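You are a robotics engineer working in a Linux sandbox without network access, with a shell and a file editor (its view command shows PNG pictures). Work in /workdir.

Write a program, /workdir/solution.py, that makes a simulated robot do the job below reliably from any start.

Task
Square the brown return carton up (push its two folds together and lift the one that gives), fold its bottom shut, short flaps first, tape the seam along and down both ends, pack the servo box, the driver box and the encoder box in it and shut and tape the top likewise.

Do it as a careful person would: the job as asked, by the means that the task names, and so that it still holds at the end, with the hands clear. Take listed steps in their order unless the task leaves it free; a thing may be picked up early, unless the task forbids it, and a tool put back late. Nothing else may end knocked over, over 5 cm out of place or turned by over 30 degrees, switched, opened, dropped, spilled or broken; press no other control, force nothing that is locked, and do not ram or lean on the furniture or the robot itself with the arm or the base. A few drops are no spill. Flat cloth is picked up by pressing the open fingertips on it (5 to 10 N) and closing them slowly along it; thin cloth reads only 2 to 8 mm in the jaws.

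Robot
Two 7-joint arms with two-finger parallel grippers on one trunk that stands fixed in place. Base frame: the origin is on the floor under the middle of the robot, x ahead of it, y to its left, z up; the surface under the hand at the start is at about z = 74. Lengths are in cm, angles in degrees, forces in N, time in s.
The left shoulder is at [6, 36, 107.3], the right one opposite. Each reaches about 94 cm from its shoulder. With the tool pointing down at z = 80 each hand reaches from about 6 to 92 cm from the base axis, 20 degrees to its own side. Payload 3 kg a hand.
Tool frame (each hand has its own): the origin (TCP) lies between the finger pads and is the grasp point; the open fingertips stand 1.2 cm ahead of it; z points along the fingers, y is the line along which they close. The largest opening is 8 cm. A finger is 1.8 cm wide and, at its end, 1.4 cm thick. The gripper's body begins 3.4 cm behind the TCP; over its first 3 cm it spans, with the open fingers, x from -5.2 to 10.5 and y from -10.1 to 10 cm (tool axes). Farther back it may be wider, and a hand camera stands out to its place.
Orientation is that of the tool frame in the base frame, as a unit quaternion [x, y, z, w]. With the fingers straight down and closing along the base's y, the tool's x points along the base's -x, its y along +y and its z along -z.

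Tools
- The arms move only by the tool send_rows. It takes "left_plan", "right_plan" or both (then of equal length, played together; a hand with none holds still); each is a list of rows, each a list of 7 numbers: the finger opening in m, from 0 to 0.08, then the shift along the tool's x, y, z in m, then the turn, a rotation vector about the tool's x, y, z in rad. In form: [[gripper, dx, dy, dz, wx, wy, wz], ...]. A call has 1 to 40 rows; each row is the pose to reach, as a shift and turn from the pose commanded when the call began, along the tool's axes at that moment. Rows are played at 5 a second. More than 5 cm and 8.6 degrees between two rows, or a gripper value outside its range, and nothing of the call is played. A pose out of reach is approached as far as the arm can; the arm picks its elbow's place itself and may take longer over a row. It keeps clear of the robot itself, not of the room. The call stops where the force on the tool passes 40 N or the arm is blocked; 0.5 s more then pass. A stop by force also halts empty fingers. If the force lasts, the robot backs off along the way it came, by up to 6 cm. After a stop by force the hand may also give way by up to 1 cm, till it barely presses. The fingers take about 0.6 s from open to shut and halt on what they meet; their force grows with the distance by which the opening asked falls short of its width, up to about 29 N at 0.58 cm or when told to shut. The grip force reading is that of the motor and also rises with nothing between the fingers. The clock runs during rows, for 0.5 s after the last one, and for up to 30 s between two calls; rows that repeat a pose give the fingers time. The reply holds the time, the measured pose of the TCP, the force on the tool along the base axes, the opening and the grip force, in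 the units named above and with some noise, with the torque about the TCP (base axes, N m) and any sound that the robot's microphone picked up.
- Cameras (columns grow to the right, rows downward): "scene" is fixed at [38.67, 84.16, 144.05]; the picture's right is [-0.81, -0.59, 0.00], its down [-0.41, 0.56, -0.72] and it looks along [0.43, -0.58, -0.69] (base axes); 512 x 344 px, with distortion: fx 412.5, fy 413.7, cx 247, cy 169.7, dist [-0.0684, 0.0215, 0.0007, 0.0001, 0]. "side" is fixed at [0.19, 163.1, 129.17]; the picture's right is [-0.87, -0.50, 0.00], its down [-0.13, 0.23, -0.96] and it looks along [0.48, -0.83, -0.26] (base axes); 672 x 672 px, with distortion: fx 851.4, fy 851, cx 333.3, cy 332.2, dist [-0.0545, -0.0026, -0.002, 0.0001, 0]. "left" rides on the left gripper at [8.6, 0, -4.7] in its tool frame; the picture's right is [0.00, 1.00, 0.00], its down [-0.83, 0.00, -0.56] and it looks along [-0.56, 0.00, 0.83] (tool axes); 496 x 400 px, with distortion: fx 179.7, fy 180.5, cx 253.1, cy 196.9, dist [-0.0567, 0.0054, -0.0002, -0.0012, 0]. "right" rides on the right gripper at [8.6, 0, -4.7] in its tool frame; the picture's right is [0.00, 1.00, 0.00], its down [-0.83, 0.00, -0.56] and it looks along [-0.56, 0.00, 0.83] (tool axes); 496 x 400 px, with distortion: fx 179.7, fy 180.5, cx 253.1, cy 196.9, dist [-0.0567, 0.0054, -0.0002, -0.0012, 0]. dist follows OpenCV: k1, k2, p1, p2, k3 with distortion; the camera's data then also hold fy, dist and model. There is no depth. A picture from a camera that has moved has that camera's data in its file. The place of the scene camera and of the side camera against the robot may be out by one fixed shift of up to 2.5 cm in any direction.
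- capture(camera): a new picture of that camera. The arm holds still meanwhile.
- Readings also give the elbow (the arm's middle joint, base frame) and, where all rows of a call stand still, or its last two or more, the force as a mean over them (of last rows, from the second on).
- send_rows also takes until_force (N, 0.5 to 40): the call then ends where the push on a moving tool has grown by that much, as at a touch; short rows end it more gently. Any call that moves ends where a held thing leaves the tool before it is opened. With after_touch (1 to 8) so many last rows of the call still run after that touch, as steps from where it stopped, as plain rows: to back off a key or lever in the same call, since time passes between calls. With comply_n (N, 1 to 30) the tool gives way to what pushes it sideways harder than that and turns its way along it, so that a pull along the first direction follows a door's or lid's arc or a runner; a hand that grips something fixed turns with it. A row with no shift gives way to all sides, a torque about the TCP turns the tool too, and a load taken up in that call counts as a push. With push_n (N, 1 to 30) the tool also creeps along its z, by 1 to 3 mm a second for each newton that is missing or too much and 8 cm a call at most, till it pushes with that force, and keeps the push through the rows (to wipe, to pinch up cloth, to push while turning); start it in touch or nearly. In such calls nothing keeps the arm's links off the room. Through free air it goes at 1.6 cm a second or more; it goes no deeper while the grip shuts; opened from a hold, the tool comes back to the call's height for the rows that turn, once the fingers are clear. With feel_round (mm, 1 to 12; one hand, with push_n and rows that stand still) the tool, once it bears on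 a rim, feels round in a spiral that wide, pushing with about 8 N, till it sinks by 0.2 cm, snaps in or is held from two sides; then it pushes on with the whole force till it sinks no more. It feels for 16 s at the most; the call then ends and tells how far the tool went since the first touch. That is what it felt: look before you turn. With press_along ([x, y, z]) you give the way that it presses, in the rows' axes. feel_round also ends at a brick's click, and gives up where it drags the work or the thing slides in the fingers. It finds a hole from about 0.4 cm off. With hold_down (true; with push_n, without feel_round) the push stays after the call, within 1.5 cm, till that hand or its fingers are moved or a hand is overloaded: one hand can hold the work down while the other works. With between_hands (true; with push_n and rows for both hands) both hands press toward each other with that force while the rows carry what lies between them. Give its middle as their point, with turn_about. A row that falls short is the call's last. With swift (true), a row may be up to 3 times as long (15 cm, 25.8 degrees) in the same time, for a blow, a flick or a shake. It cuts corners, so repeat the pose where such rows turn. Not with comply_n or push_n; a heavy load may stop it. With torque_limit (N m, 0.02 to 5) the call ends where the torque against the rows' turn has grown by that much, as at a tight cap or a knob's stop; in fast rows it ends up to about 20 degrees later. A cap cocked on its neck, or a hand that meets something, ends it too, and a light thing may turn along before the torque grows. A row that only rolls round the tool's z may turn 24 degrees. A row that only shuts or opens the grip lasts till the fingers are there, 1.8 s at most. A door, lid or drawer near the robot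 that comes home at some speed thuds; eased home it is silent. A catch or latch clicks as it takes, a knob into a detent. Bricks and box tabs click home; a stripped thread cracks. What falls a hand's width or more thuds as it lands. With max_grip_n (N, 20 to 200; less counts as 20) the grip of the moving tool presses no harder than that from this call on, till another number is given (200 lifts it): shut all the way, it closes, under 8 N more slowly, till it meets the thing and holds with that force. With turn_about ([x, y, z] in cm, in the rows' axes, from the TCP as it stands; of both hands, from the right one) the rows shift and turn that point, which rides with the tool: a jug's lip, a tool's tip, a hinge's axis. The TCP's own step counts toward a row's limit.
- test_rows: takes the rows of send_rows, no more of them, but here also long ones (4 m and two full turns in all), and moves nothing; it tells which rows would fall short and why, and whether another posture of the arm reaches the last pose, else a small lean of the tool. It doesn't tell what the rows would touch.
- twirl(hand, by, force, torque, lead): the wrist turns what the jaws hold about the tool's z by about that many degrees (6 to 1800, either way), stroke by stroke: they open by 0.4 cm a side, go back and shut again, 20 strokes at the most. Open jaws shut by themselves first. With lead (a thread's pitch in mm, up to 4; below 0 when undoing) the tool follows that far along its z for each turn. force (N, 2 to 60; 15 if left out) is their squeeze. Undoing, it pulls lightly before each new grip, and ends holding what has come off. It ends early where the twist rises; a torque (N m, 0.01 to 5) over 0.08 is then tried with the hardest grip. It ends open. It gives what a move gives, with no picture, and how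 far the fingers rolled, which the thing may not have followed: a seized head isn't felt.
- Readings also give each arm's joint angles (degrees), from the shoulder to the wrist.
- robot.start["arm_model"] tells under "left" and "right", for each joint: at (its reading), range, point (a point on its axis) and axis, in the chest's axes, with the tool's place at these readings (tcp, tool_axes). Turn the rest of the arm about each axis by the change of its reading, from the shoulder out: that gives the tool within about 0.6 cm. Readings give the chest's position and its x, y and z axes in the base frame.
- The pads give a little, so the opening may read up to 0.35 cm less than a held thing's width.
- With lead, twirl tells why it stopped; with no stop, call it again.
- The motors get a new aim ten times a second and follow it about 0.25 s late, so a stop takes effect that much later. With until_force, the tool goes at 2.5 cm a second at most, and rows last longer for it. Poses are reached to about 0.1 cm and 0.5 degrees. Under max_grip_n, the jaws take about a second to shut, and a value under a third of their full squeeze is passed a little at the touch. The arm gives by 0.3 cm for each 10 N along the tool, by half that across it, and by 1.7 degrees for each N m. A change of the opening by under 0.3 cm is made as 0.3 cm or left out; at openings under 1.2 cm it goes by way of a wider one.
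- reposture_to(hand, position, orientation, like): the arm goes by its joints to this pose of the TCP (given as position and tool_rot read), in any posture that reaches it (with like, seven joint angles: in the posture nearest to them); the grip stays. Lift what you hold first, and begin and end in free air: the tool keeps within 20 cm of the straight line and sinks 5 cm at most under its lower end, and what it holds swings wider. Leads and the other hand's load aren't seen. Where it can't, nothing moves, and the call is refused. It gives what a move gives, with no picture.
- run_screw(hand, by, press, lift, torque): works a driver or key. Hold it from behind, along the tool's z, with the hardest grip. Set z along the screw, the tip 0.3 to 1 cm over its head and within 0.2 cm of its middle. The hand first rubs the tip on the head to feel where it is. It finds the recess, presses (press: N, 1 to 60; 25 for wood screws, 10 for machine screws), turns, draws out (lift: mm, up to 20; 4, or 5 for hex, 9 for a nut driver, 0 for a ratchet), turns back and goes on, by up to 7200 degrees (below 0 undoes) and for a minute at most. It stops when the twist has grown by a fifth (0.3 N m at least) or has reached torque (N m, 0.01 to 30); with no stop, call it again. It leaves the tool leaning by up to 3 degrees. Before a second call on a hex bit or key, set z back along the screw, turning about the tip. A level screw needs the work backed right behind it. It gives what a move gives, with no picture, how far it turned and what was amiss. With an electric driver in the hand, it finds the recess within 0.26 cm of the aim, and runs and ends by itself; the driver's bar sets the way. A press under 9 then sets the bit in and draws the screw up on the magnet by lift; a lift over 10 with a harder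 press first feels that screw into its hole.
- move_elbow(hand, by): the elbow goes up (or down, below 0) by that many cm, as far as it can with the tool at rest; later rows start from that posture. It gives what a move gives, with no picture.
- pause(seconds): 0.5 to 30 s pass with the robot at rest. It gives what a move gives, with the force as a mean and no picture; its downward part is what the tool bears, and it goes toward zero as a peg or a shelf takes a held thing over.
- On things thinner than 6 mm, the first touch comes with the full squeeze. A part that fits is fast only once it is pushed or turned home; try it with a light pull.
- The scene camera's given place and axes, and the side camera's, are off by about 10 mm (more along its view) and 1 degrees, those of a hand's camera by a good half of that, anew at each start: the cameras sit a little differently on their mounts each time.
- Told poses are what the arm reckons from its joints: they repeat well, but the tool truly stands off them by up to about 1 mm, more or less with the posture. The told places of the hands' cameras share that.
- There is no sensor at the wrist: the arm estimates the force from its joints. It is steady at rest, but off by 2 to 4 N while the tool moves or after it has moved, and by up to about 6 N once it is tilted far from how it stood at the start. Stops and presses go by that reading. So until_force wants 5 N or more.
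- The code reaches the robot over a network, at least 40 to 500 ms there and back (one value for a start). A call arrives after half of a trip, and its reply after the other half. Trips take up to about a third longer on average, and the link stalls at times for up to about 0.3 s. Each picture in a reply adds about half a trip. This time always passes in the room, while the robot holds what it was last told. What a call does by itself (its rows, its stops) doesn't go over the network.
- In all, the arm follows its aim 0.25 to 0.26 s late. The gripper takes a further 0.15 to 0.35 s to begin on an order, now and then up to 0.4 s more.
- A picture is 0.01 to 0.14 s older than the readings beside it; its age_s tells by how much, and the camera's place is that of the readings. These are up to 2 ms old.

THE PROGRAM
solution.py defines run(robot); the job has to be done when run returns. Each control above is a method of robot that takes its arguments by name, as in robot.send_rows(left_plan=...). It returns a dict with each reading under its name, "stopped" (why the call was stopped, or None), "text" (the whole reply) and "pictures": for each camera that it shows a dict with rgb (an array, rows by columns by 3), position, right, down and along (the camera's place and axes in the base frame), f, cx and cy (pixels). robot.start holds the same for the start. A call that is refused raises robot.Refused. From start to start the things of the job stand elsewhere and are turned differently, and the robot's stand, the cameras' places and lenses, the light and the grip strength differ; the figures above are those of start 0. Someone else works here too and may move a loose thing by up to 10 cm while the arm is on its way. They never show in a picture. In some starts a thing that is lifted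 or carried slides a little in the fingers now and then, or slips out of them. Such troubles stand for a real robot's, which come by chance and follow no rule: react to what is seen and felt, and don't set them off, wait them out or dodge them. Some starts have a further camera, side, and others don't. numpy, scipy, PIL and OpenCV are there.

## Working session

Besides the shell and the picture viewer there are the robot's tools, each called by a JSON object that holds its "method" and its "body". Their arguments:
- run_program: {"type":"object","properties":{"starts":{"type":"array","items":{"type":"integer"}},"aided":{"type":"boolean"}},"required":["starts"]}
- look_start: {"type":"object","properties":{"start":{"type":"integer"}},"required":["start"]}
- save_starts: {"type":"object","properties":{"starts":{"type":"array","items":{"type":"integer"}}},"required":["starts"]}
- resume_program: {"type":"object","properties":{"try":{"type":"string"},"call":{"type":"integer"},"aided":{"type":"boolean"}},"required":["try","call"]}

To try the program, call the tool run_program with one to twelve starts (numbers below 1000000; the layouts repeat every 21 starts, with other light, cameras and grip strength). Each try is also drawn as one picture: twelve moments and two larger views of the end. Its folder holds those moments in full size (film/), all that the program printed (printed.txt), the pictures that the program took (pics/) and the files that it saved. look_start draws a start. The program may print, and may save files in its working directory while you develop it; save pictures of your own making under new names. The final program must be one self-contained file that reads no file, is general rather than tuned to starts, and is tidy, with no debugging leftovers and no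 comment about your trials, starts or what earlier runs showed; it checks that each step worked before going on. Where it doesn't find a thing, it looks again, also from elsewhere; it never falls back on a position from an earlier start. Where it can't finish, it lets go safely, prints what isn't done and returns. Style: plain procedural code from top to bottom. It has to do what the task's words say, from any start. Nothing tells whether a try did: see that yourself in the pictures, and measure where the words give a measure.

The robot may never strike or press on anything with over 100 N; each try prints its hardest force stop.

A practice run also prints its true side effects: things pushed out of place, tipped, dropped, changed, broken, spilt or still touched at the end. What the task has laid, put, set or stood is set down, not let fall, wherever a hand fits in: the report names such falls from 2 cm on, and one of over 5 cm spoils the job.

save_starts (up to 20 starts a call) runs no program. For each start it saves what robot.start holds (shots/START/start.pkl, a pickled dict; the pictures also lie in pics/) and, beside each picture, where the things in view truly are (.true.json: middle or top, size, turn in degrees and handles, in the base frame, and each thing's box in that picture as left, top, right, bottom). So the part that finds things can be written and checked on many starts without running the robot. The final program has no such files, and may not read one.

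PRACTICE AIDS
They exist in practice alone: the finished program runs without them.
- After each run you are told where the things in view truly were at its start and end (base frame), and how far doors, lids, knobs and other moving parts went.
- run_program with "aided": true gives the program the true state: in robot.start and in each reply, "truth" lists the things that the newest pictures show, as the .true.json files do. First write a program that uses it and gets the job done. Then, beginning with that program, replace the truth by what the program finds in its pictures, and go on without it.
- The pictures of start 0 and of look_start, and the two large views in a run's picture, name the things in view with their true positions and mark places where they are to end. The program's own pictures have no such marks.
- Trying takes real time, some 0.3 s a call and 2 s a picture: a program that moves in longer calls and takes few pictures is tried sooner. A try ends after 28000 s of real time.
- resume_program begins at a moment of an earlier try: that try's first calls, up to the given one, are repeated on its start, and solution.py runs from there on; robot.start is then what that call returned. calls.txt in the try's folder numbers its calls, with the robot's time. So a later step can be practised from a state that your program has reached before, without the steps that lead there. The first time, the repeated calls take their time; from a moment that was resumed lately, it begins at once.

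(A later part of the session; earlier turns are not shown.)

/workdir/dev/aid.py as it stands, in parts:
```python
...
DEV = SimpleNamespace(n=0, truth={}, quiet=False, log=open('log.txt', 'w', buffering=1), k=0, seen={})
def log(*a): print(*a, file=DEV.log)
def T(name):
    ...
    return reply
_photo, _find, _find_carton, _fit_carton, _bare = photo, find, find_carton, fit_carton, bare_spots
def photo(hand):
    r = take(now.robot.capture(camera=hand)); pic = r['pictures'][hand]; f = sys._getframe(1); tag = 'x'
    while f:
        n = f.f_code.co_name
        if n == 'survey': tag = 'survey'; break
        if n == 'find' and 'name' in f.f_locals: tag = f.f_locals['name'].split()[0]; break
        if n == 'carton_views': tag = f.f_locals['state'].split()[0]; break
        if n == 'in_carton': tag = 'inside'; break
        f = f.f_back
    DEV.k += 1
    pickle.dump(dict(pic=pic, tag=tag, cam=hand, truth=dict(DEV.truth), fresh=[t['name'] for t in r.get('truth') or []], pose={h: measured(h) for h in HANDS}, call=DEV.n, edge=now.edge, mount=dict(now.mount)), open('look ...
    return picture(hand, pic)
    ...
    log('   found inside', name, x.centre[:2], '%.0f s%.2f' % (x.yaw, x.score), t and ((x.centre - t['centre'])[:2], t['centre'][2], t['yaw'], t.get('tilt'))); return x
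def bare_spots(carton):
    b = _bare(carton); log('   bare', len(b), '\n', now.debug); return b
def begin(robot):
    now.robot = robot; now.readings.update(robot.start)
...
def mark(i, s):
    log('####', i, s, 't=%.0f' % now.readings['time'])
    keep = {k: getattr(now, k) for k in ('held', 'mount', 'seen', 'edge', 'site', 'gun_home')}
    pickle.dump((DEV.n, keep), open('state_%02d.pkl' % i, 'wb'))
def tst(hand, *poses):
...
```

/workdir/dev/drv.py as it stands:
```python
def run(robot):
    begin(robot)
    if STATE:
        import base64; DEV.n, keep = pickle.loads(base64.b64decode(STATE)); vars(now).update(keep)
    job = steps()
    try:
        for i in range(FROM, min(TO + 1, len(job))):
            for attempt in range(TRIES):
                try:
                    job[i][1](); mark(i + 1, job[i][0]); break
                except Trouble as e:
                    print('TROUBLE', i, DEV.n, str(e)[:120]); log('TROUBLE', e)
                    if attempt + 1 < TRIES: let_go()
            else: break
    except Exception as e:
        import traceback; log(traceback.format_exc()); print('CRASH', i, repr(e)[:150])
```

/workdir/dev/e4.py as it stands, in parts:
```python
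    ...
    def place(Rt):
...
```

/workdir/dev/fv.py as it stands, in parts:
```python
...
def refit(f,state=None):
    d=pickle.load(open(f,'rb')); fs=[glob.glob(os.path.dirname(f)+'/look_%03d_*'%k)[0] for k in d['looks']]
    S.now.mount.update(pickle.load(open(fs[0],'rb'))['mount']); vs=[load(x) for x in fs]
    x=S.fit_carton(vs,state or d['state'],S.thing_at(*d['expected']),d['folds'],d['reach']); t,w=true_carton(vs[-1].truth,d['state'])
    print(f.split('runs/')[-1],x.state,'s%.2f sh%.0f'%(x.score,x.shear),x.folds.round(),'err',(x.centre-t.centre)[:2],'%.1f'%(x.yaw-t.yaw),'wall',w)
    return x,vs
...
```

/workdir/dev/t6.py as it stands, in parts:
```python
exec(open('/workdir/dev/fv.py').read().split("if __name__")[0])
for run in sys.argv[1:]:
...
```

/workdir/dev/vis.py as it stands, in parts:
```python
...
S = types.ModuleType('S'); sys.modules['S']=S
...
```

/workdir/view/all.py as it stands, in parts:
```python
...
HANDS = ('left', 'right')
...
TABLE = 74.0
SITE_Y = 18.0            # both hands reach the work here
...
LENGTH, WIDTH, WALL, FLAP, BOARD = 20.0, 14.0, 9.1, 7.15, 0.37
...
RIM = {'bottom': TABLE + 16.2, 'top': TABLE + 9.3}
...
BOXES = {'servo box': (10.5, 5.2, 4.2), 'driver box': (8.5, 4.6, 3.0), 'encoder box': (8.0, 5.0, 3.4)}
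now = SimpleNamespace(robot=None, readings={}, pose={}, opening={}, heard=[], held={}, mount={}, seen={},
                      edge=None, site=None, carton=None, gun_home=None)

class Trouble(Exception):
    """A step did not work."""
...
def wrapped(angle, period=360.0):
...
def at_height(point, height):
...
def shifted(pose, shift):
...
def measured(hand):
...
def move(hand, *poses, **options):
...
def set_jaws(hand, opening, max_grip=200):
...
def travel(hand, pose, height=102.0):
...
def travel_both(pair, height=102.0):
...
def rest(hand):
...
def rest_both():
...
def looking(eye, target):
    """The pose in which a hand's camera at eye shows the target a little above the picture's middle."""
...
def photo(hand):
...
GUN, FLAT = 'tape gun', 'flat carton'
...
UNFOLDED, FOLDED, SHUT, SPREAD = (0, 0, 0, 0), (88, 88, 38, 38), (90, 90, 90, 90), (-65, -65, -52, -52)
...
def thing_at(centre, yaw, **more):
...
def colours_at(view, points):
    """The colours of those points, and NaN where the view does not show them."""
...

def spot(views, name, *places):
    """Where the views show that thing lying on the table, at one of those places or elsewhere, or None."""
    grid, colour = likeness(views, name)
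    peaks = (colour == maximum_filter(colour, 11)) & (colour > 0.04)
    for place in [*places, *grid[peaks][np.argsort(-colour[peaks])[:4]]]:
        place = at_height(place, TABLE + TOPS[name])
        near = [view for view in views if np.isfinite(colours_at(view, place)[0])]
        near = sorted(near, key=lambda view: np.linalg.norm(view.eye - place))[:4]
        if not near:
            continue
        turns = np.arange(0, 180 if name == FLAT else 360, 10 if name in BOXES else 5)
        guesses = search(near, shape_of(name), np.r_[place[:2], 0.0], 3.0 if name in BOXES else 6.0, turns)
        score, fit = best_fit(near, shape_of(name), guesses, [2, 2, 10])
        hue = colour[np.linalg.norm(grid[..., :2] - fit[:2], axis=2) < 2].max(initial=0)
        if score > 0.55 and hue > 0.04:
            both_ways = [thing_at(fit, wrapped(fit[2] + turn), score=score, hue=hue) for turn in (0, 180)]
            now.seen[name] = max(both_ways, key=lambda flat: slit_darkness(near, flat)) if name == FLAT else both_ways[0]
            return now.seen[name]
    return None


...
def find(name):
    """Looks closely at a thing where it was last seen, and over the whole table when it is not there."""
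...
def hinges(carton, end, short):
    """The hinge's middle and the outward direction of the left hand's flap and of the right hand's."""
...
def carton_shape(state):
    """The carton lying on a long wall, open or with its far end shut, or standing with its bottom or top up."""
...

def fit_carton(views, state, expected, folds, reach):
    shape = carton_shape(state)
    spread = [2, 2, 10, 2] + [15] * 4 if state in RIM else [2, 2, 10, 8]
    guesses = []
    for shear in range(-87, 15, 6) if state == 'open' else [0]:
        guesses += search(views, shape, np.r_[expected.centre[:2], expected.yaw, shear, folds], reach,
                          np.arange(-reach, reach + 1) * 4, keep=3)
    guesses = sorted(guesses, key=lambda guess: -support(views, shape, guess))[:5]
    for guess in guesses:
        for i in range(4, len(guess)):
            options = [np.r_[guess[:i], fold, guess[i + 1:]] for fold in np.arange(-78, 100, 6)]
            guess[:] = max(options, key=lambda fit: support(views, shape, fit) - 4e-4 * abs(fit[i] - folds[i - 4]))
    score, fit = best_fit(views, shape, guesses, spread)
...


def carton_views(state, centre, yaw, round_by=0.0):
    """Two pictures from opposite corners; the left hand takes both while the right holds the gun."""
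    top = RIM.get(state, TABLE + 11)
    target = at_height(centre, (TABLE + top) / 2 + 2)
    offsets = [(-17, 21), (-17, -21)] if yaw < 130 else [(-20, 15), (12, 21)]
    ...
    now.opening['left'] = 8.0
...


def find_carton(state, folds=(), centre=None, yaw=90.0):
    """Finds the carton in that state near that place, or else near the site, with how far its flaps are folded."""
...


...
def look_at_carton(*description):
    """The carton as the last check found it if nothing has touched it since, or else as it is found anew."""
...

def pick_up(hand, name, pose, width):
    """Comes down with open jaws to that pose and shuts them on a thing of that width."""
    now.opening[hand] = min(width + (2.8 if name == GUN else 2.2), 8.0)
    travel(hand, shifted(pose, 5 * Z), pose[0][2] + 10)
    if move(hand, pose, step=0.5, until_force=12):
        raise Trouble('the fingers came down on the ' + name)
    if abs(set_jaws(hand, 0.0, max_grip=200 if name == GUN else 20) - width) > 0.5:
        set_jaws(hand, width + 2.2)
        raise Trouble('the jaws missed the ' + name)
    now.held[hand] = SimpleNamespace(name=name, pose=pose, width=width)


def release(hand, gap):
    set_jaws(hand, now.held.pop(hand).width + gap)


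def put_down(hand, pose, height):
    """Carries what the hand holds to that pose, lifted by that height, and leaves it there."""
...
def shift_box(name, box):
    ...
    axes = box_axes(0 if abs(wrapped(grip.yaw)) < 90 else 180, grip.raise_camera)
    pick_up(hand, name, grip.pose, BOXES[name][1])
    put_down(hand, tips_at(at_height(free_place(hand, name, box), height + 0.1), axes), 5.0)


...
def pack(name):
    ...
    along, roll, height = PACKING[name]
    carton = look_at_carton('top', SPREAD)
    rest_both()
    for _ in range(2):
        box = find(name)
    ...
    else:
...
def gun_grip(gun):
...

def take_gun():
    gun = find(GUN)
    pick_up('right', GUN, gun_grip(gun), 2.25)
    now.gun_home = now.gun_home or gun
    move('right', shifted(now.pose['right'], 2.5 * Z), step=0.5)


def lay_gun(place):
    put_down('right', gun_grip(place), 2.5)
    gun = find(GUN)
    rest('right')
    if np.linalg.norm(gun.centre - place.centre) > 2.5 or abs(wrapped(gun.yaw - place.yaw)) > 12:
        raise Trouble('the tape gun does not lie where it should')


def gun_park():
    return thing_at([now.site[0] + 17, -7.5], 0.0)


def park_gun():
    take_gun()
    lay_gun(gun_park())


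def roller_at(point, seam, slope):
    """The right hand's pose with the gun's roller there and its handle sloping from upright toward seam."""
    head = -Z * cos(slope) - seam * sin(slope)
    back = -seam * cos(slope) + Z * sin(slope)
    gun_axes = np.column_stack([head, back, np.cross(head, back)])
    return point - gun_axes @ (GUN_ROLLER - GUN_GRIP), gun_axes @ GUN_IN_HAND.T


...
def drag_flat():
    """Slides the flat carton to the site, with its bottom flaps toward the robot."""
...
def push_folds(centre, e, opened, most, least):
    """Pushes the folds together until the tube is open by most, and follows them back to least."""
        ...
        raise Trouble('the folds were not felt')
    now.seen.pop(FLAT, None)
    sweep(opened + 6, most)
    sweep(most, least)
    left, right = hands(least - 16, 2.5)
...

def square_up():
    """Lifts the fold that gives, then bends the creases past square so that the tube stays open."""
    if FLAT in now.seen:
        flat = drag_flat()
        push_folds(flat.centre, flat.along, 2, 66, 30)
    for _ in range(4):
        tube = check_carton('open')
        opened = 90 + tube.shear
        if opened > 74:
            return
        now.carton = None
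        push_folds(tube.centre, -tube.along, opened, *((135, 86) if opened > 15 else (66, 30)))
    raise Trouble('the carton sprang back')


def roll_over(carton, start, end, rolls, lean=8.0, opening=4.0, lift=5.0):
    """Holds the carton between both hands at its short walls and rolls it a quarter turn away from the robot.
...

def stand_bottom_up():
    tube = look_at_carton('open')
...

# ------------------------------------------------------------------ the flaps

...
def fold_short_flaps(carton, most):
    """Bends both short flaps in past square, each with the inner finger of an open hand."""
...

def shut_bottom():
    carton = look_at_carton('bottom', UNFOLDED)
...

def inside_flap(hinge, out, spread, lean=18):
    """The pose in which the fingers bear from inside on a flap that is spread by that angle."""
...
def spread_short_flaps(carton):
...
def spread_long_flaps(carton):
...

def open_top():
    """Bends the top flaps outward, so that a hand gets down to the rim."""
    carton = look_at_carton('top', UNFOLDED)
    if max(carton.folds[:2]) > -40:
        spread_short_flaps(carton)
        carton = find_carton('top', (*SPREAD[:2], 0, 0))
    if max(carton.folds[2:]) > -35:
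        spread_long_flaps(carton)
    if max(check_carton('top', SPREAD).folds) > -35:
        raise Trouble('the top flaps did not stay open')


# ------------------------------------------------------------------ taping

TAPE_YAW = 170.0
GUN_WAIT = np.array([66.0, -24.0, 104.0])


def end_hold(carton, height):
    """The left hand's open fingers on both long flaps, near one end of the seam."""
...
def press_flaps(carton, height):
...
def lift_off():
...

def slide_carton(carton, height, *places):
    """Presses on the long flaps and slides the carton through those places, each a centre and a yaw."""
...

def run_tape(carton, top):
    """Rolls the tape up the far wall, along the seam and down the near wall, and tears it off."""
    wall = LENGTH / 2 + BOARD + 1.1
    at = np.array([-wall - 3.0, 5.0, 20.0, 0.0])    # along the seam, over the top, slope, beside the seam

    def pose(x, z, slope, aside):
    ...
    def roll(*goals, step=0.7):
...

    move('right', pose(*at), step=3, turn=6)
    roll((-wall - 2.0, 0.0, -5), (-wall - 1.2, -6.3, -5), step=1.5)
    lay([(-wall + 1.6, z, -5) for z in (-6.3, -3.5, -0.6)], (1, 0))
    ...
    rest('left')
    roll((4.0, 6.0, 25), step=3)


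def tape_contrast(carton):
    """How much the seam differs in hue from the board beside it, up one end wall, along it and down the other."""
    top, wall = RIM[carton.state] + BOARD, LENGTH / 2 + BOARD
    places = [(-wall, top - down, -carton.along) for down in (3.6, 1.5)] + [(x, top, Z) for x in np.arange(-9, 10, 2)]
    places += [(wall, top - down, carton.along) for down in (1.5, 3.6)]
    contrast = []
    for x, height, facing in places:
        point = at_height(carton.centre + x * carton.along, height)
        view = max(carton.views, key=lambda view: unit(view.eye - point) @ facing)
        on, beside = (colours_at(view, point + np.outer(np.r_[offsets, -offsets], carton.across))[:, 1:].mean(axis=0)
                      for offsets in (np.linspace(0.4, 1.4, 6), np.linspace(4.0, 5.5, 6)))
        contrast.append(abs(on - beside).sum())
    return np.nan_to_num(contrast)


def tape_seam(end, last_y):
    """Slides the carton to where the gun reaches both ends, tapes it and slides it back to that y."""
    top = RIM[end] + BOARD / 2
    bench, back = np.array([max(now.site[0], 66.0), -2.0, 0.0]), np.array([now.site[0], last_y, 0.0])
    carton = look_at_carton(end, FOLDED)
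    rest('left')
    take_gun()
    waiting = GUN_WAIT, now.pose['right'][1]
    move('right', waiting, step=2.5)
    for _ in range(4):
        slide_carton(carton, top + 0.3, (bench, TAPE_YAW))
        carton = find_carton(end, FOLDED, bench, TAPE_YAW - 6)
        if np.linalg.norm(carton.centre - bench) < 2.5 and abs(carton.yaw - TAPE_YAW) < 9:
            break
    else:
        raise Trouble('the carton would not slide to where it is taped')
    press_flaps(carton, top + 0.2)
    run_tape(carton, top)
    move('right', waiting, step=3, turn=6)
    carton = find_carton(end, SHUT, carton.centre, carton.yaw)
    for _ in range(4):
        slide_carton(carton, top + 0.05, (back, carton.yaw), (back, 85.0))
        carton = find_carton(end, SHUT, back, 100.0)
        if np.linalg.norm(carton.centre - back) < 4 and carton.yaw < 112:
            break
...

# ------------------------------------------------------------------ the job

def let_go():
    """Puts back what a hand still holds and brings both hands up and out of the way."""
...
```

```bash
cd /workdir && cp -r src dev/src_ctx7 && python - <<'E'
p='src/b_things.py'; s=open(p).read()
a=s.index('def find_carton(')
s=s[:a]+'''def expect(state, folds=(), centre=None, yaw=90.0):
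    """Notes how the carton will be after the coming move: near that place, or else near the site."""
    before = now.carton if now.carton and now.carton.views else None
    now.carton = thing_at(now.site if centre is None else centre, yaw, state=state, folds=folds, views=None,
                          before=before)


def expect_folds(folds):
    expect(now.carton.state, folds, now.carton.centre, now.carton.yaw)


def find_carton():
    """The carton as it was found last, or as it is found anew if something may have touched it since.

    After a move that was broken off it may as well be as it was before that move, or half way.
    """
    expected = now.carton
    if expected.views:
        return expected
    options = [expected]
    if now.broken_off and expected.before:
        before = expected.before
        options += [before, thing_at((before.centre + expected.centre) / 2, (before.yaw + expected.yaw) / 2,
                                     state=expected.state, folds=expected.folds)]
    for round_by, reach in ((0, 5), (15, 12), (-15, 12)):
        fits, views = [], None
        for option in options:
            if not views or np.linalg.norm(option.centre - expected.centre) > 6:
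                views = carton_views(option, round_by)
            fits.append(fit_carton(views, option, reach))
        carton = max(fits, key=lambda fit: fit.score)
        if carton.score > 0.45:
            now.carton, now.broken_off = carton, False
            return carton
    raise Trouble('the carton was not found')
'''
s=s.replace('''def fit_carton(views, state, expected, folds, reach):
    shape = carton_shape(state)
''','''def fit_carton(views, expected, reach):
    state, folds, shape = expected.state, expected.folds, carton_shape(expected.state)
''')
s=s.replace('''def carton_views(state, centre, yaw, round_by=0.0):
    """Two pictures from opposite corners; the left hand takes both while the right holds the gun."""
    top = RIM.get(state, TABLE + 11)
''','''def carton_views(carton, round_by):
    """Two pictures from opposite corners; the left hand takes both while the right holds the gun."""
    centre, yaw, top = carton.centre, carton.yaw, RIM.get(carton.state, TABLE + 11)
''')
open(p,'w').write(s)

p='src/a_base.py'; s=open(p).read()
s=s.replace("edge=None, site=None, carton=None, gun_home=None)","edge=None, site=None, carton=None, broken_off=False, gun_home=None)")
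open(p,'w').write(s)

p='src/c_job.py'; s=open(p).read()
def rep(a,b,new):
    global s
    i=s.index(a); j=s.index(b,i) if b else len(s); s=s[:i]+new+s[j:]
rep('def pick_up(','def release(','''def pick_up(hand, name, pose, width):
    """Comes down with open jaws to that pose and shuts them on a thing of that width, if it still lies there."""
    expected = now.seen[name]
    now.opening[hand] = min(width + (2.8 if name == GUN else 2.2), 8.0)
    travel(hand, shifted(pose, 5 * Z), pose[0][2] + 10)
    thing = spot([photo(hand)], name, expected.centre)
    if not thing or np.linalg.norm(thing.centre - expected.centre) > 1 or abs(wrapped(thing.yaw - expected.yaw, 180)) > 10:
        raise Trouble('the %s has been moved' % name)
    if move(hand, pose, step=0.5, until_force=12):
        raise Trouble('the fingers came down on the ' + name)
    if abs(set_jaws(hand, 0.0, max_grip=200 if name == GUN else 20) - width) > 0.5:
        set_jaws(hand, width + 2.2)
        raise Trouble('the jaws missed the ' + name)
    now.held[hand] = SimpleNamespace(name=name, pose=pose, width=width)


''')
s=s.replace("    carton = look_at_carton('top', SPREAD)\n    rest_both()\n    for _ in range(2):","    carton = find_carton()\n    rest_both()\n    for _ in range(2):")
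s=s.replace("    pick_up(hand, name, grip.pose, BOXES[name][1])\n    down =","    pick_up(hand, name, grip.pose, BOXES[name][1])\n    expect_folds(carton.folds)\n    down =")
rep('def take_gun(','def roller_at(','''def take_gun():
    if 'right' not in now.held:
        gun = find(GUN)
        pick_up('right', GUN, gun_grip(gun), 2.25)
        now.gun_home = now.gun_home or gun
        move('right', shifted(now.pose['right'], 2.5 * Z), step=0.5)


def lay_gun(place):
    """Sees to it that the gun lies at that place."""
    for _ in range(3):
        if 'right' in now.held:
            put_down('right', gun_grip(place), 2.5)
        gun = find(GUN)
        if now.gun_home and np.linalg.norm(gun.centre - place.centre) < 2.5 and abs(wrapped(gun.yaw - place.yaw)) < 12:
            return rest('right')
        take_gun()
    raise Trouble('the tape gun does not lie where it should')


def gun_park():
    return thing_at([now.site[0] + 17, -7.5], 0.0)


def park_gun():
    take_gun()
    lay_gun(gun_park())


''')
rep('def square_up(','def roll_over(','''def square_up():
    """Lifts the fold that gives, then bends the creases past square so that the tube stays open."""
    if FLAT in now.seen or not now.carton:
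        flat = drag_flat()
        push_folds(flat.centre, flat.along, 2, 66, 30)
    for _ in range(4):
        tube = find_carton()
        opened = 90 + tube.shear
        if opened > 74:
            return
        push_folds(tube.centre, -tube.along, opened, *((135, 86) if opened > 15 else (66, 30)))
    raise Trouble('the carton sprang back')


''')
s=s.replace("    now.seen.pop(FLAT, None)\n","    now.seen.pop(FLAT, None)\n    expect('open')\n")
rep('def stand_bottom_up(','# ------------------------------------------------------------------ the flaps','''def check_state(state):
    if find_carton().state != state:
        raise Trouble('the carton did not roll over')


def stand_bottom_up():
    tube = find_carton()
    if tube.state == 'open':
        expect('bottom', UNFOLDED)
        roll_over(tube, at_height(tube.centre, TABLE + 10), at_height(now.site + 2.63 * X, TABLE + 11.6), (-45, 45))
    check_state('bottom')


def lay_on_wall():
    carton = find_carton()
    if carton.state == 'bottom':
        expect('half shut')
        roll_over(carton, at_height(carton.centre - 2.6 * carton.across, TABLE + 11.6), at_height(now.site, TABLE + 10),
                  (-45, 45))
    check_state('half shut')


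def stand_upright():
    carton = find_carton()
    if carton.state == 'half shut':
        expect('top', UNFOLDED)
        roll_over(carton, at_height(carton.centre - 1.6 * carton.across, TABLE + 10.9),
                  at_height(now.site + 3.5 * X, TABLE + 6.9), (-78, 12), lean=14, opening=2.5, lift=3.5)
    check_state('top')


''')
rep('def shut_bottom(','def inside_flap(','''def shut_end(short_most, short_rest, short_least, fold_long_flaps):
    """Folds the short flaps in, so far that they rest low enough for the long ones to pass, and then those."""
    carton = find_carton()
    if max(carton.folds[2:]) < 18:
        expect_folds((short_rest, short_rest, *carton.folds[2:]))
        fold_short_flaps(carton, short_most)
        carton = find_carton()
        if min(carton.folds[:2]) < short_least:
            raise Trouble('the short flaps did not stay in')
    expect_folds(FOLDED)
    fold_long_flaps(carton)
    if min(find_carton().folds[2:]) < 18:
        raise Trouble('the long flaps did not stay in')


''')
rep('def open_top(','# ------------------------------------------------------------------ taping','''def open_top():
    """Bends the top flaps outward, so that a hand gets down to the rim."""
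    carton = find_carton()
    if max(carton.folds[:2]) > -40:
        expect_folds((*SPREAD[:2], *carton.folds[2:]))
        spread_short_flaps(carton)
        carton = find_carton()
    if max(carton.folds[2:]) > -35:
        expect_folds(SPREAD)
        spread_long_flaps(carton)
    if max(find_carton().folds) > -35:
        raise Trouble('the top flaps did not stay open')


''')
rep('def slide_carton(','def run_tape(','''def is_shut(carton):
    return np.mean(carton.folds[2:]) > 64


def slide_carton(centre, yaw, off, askew):
    """Presses on the long flaps and slides the carton until it is no farther off and askew from that place.

    It only turns at the site, where there is room for that, or on its way from there.
    """
    for _ in range(5):
        carton = find_carton()
        if np.linalg.norm(carton.centre - centre) < off and abs(carton.yaw - yaw) < askew:
            return carton
        height = RIM[carton.state] + (0.25 if is_shut(carton) else 0.5)
        lag = np.clip((yaw - carton.yaw) / 6, -10, 6)
        expect(carton.state, carton.folds, centre, yaw - lag)
        way = np.array([[*carton.centre, carton.yaw], *[[*centre, carton.yaw]] * (yaw < 130), [*centre, yaw]])
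        poses = []
        for start, end in zip(way, way[1:]):
            count = int(max(math.dist(start[:3], end[:3]), abs(end[3] - start[3]) / 4)) + 1
            poses += [end_hold(thing_at(step[:3], step[3]), height) for step in np.linspace(start, end, count + 1)[1:]]
        press_flaps(carton, height)
        move('left', *poses)
        lift_off()
    raise Trouble('the carton would not slide to its place')


''')
rep('def tape_contrast(','# ------------------------------------------------------------------ the job','''def tape_contrast(carton):
    """How much the seam differs in hue from the board beside it: up each end wall and on to the top's middle."""
    top, wall = RIM[carton.state] + BOARD, LENGTH / 2 + BOARD
    outs = [out for _, out in hinges(carton, carton.state, short=True)]
    travel_both([looking(at_height(carton.centre + 25 * out - 11 * carton.across, top + 16),
                         at_height(carton.centre + 8 * out, top)) for out in outs])
    contrast = []
    for view, out in zip([photo(hand) for hand in HANDS], outs):
        for x, down in ((wall, 3.6), (wall, 1.5), (9, 0), (7, 0), (5, 0), (3, 0), (1, 0)):
            point = at_height(carton.centre + x * out, top - down)
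            on, beside = (colours_at(view, point + np.outer(np.r_[offsets, -offsets], carton.across))[:, 1:].mean(axis=0)
                          for offsets in (np.linspace(0.4, 1.4, 6), np.linspace(4.0, 5.5, 6)))
            contrast.append(abs(on - beside).sum())
    return np.nan_to_num(contrast).reshape(2, -1)


def tape_seam(gun_place):
    """Slides the carton to where the gun reaches both ends, tapes it, slides it back and lays the gun at that place."""
    bench = np.array([max(now.site[0], 66.0), -2.0, 0.0])
    back = np.array([now.site[0], max(SITE_Y, gun_place.centre[1] + 22), 0.0])
    for _ in range(4):
        shut = is_shut(find_carton())
        if shut or 'right' not in now.held:
            slide_carton(back if shut else now.site, 85.0, 4.0, 27.0)
            rest('left')
        if shut:
            lay_gun(gun_place)
            if np.all(tape_contrast(now.carton) > [0.07, 0.07] + [0.25] * 5):
                return
            rest('left')
        take_gun()
        move('right', gun_waiting(), step=2.5, turn=5)
        carton = slide_carton(bench, TAPE_YAW, 2.5, 9.0)
        expect_folds(SHUT)
        run_tape(carton)
    raise Trouble('the tape does not cover the seam and both ends')


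''')
s=s.replace('''GUN_WAIT = np.array([66.0, -24.0, 104.0])

''','''

def gun_waiting():
    return np.array([66.0, -24.0, 104.0]), gun_grip(gun_park())[1]

''')
s=s.replace('''def run_tape(carton, top):
    """Rolls the tape up the far wall, along the seam and down the near wall, and tears it off."""
    wall = LENGTH / 2 + BOARD + 1.1
''','''def run_tape(carton):
    """Rolls the tape up the far wall, along the seam and down the near wall, and tears it off."""
    top, wall = RIM[carton.state] + BOARD / 2, LENGTH / 2 + BOARD + 1.1
''')
s=s.replace("    move('right', pose(*at), step=3, turn=6)\n","    press_flaps(carton, top + 0.2)\n    move('right', pose(*at), step=3, turn=6)\n")
s=s.replace("    roll((4.0, 6.0, 25), step=3)\n","    roll((4.0, 6.0, 25), step=3)\n    move('right', gun_waiting(), step=3, turn=6)\n")
rep('def let_go(',None,'''def back_off():
    """Brings both hands up and out of the way after a trouble; a box that is still held goes back to its place."""
    now.broken_off = True
    for hand in HANDS:
        now.pose[hand] = measured(hand)
        if hand in now.held and set_jaws(hand, 0.0, max_grip=200 if now.held[hand].name == GUN else 20) < 1:
            del now.held[hand]
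        if hand not in now.held:
            rest(hand)
    for hand, held in list(now.held.items()):
        if held.name == GUN:
            move(hand, shifted(now.pose[hand], 12 * Z), step=2.5)
            move(hand, gun_waiting(), step=2.5, turn=5)
        else:
            put_down(hand, held.pose, 18.0)
            rest(hand)


def steps():
    return [
        ('finding the table and the things', find_table),
        *[('moving the %s aside' % name, partial(move_aside, name)) for name in BOXES],
        ('laying the tape gun ready', park_gun),
        ('squaring the carton up', square_up),
        ('standing it bottom up', stand_bottom_up),
        ('folding its bottom shut', partial(shut_end, 170, 92, 78, fold_long_flaps_together)),
        ('taping its bottom', lambda: tape_seam(gun_park())),
        ('laying it on its wall', lay_on_wall),
        ('standing it upright', stand_upright),
        ('opening its top', open_top),
        *[('packing the ' + name, partial(pack, name)) for name in BOXES],
        ('folding its top shut', partial(shut_end, 140, 58, 48, fold_long_flaps_in_turn)),
        ('taping its top', lambda: tape_seam(now.gun_home)),
    ]
''')
open(p,'w').write(s)

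p='dev/aid.py'; s=open(p).read()
s=s.replace("_photo, _find, _find_carton, _fit_carton, _bare = photo, find, find_carton, fit_carton, bare_spots","_photo, _find, _find_carton, _fit_carton, _bare, _spot = photo, find, find_carton, fit_carton, tape_contrast, spot")
s=s.replace("tag = f.f_locals['state'].split()[0]; break","tag = f.f_locals['carton'].state.split()[0]; break\n        if n == 'pick_up': tag = 'pre'; break\n        if n == 'tape_contrast': tag = 'seam'; break")
s=s.replace("""def fit_carton(views, state, expected, folds, reach):
    x = _fit_carton(views, state, expected, folds, reach); err = ''""","""def spot(views, name, *places):
    x = _spot(views, name, *places)
    if len(views) == 1:
        t = T({GUN: 'red tape gun'}.get(name, name))
        log('   pre', name, x and '%s %.0f s%.2f h%.2f' % (x.centre[:2], x.yaw, x.score, x.hue), x and t and 'err %s %.1f' % ((x.centre - t['centre'])[:2], wrapped(x.yaw - t['yaw'], 180)))
    return x
def fit_carton(views, expected, reach):
    state, folds = expected.state, expected.folds
    x = _fit_carton(views, expected, reach); err = ''""")
s=s.replace("""def bare_spots(carton):
    b = _bare(carton); log('   bare', len(b), '\\n', now.debug); return b""","""def tape_contrast(carton):
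    b = _bare(carton); log('   tape', ' '.join('%.0f' % (100 * v) for v in b.ravel())); return b""")
s=s.replace("""    pickle.dump((DEV.n, keep)""","""    keep['carton'] = now.carton and SimpleNamespace(**{**vars(now.carton), 'views': None, 'before': None})
    pickle.dump((DEV.n, keep)""")
open(p,'w').write(s)
p='dev/drv.py'; s=open(p).read()
s=s.replace("except Trouble as e:","except (Trouble, robot.Refused) as e:").replace("let_go()","back_off()")
open(p,'w').write(s)
p='dev/fv.py'; s=open(p).read()
s=s.replace("S.fit_carton(vs,state or d['state'],S.thing_at(*d['expected']),d['folds'],d['reach'])","S.fit_carton(vs,S.thing_at(*d['expected'],state=state or d['state'],folds=d['folds']),d['reach'])")
open(p,'w').write(s)
p='dev/sm'; s=open(p).read()
s=s.replace("(found inside|found|carton)","(found inside|found|carton|pre)").replace("k = ('in' if 'inside' in l else '')","k = ('in' if 'inside' in l else 'p' if 'pre ' in l else '')")
s=s.replace("if re.match(r'\\s+bare [1-9]', l): out.append('  B@%d' % step + l)","if re.match(r'\\s+tape ', l):\n            v = list(map(int, l.split()[1:])); low['wall'] = min(low.get('wall', 1), min(v[0], v[1], v[7], v[8]) / 100); low['seam'] = min(low.get('seam', 1), min(v[2:7] + v[9:]) / 100)")
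open(p,'w').write(s)
E
grep -n "look_at_carton\|check_carton\|GUN_WAIT\|let_go\|check_folds" src/*.py dev/aid.py dev/drv.py; python -m pyflakes view/all.py 2>/dev/null | head; dev/go 0 99 - 4; python -c "exec(open('/workdir/dev/vis.py').read())"; sed -n '/^def slide_carton/,/^def run_tape/p' dev/src_ctx7/c_job.py | head -5; grep -h "carton bottom" runs/058_start[03]/log.txt | cut -c1-60
```

```text
def slide_carton(carton, height, *places):
    """Presses on the long flaps and slides the carton through those places, each a centre and a yaw."""
    press_flaps(carton, height)
    poses = []
    for centre, yaw in places:
   carton bottom [67.81 17.97] 90 sh-2 s0.52 [-1 -2 -2  0] e
   carton bottom [67.86 17.97] 90 sh0 s0.55 [85 89 -1 -2] er
   carton bottom [68.14 17.89] 88 sh-2 s0.57 [ 87 101  41  3
   carton bottom [68.32 -1.7 ] 169 sh-1 s0.68 [90 88 46 47] 
   carton bottom [69.72 -1.33] 176 sh-1 s0.67 [87 81 70 90] 
   carton bottom [68.27 18.21] 88 sh-1 s0.60 [85 84 92 90] e
   carton bottom [68.03 18.1 ] 86 sh-3 s0.57 [87 97 92 92] e
   carton bottom [63.48 18.41] 89 sh-1 s0.58 [ 1 -2  3 -3] e
   carton bottom [63.52 18.36] 90 sh1 s0.64 [82 85  3 -3] er
   carton bottom [64.17 18.38] 90 sh-1 s0.66 [ 84 102 116  2
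   carton bottom [66.05 -2.24] 167 sh-2 s0.65 [ 91 100  51  
   carton bottom [67.16 -1.92] 171 sh-0 s0.64 [82 91 72 92] 
   carton bottom [66.97 21.89] 121 sh-0 s0.66 [100  88  97 1
   carton bottom [64.27 18.38] 93 sh1 s0.68 [ 90  90 101 104
   carton bottom [64.26 18.8 ] 93 sh-0 s0.59 [83 84 90 90] e
```

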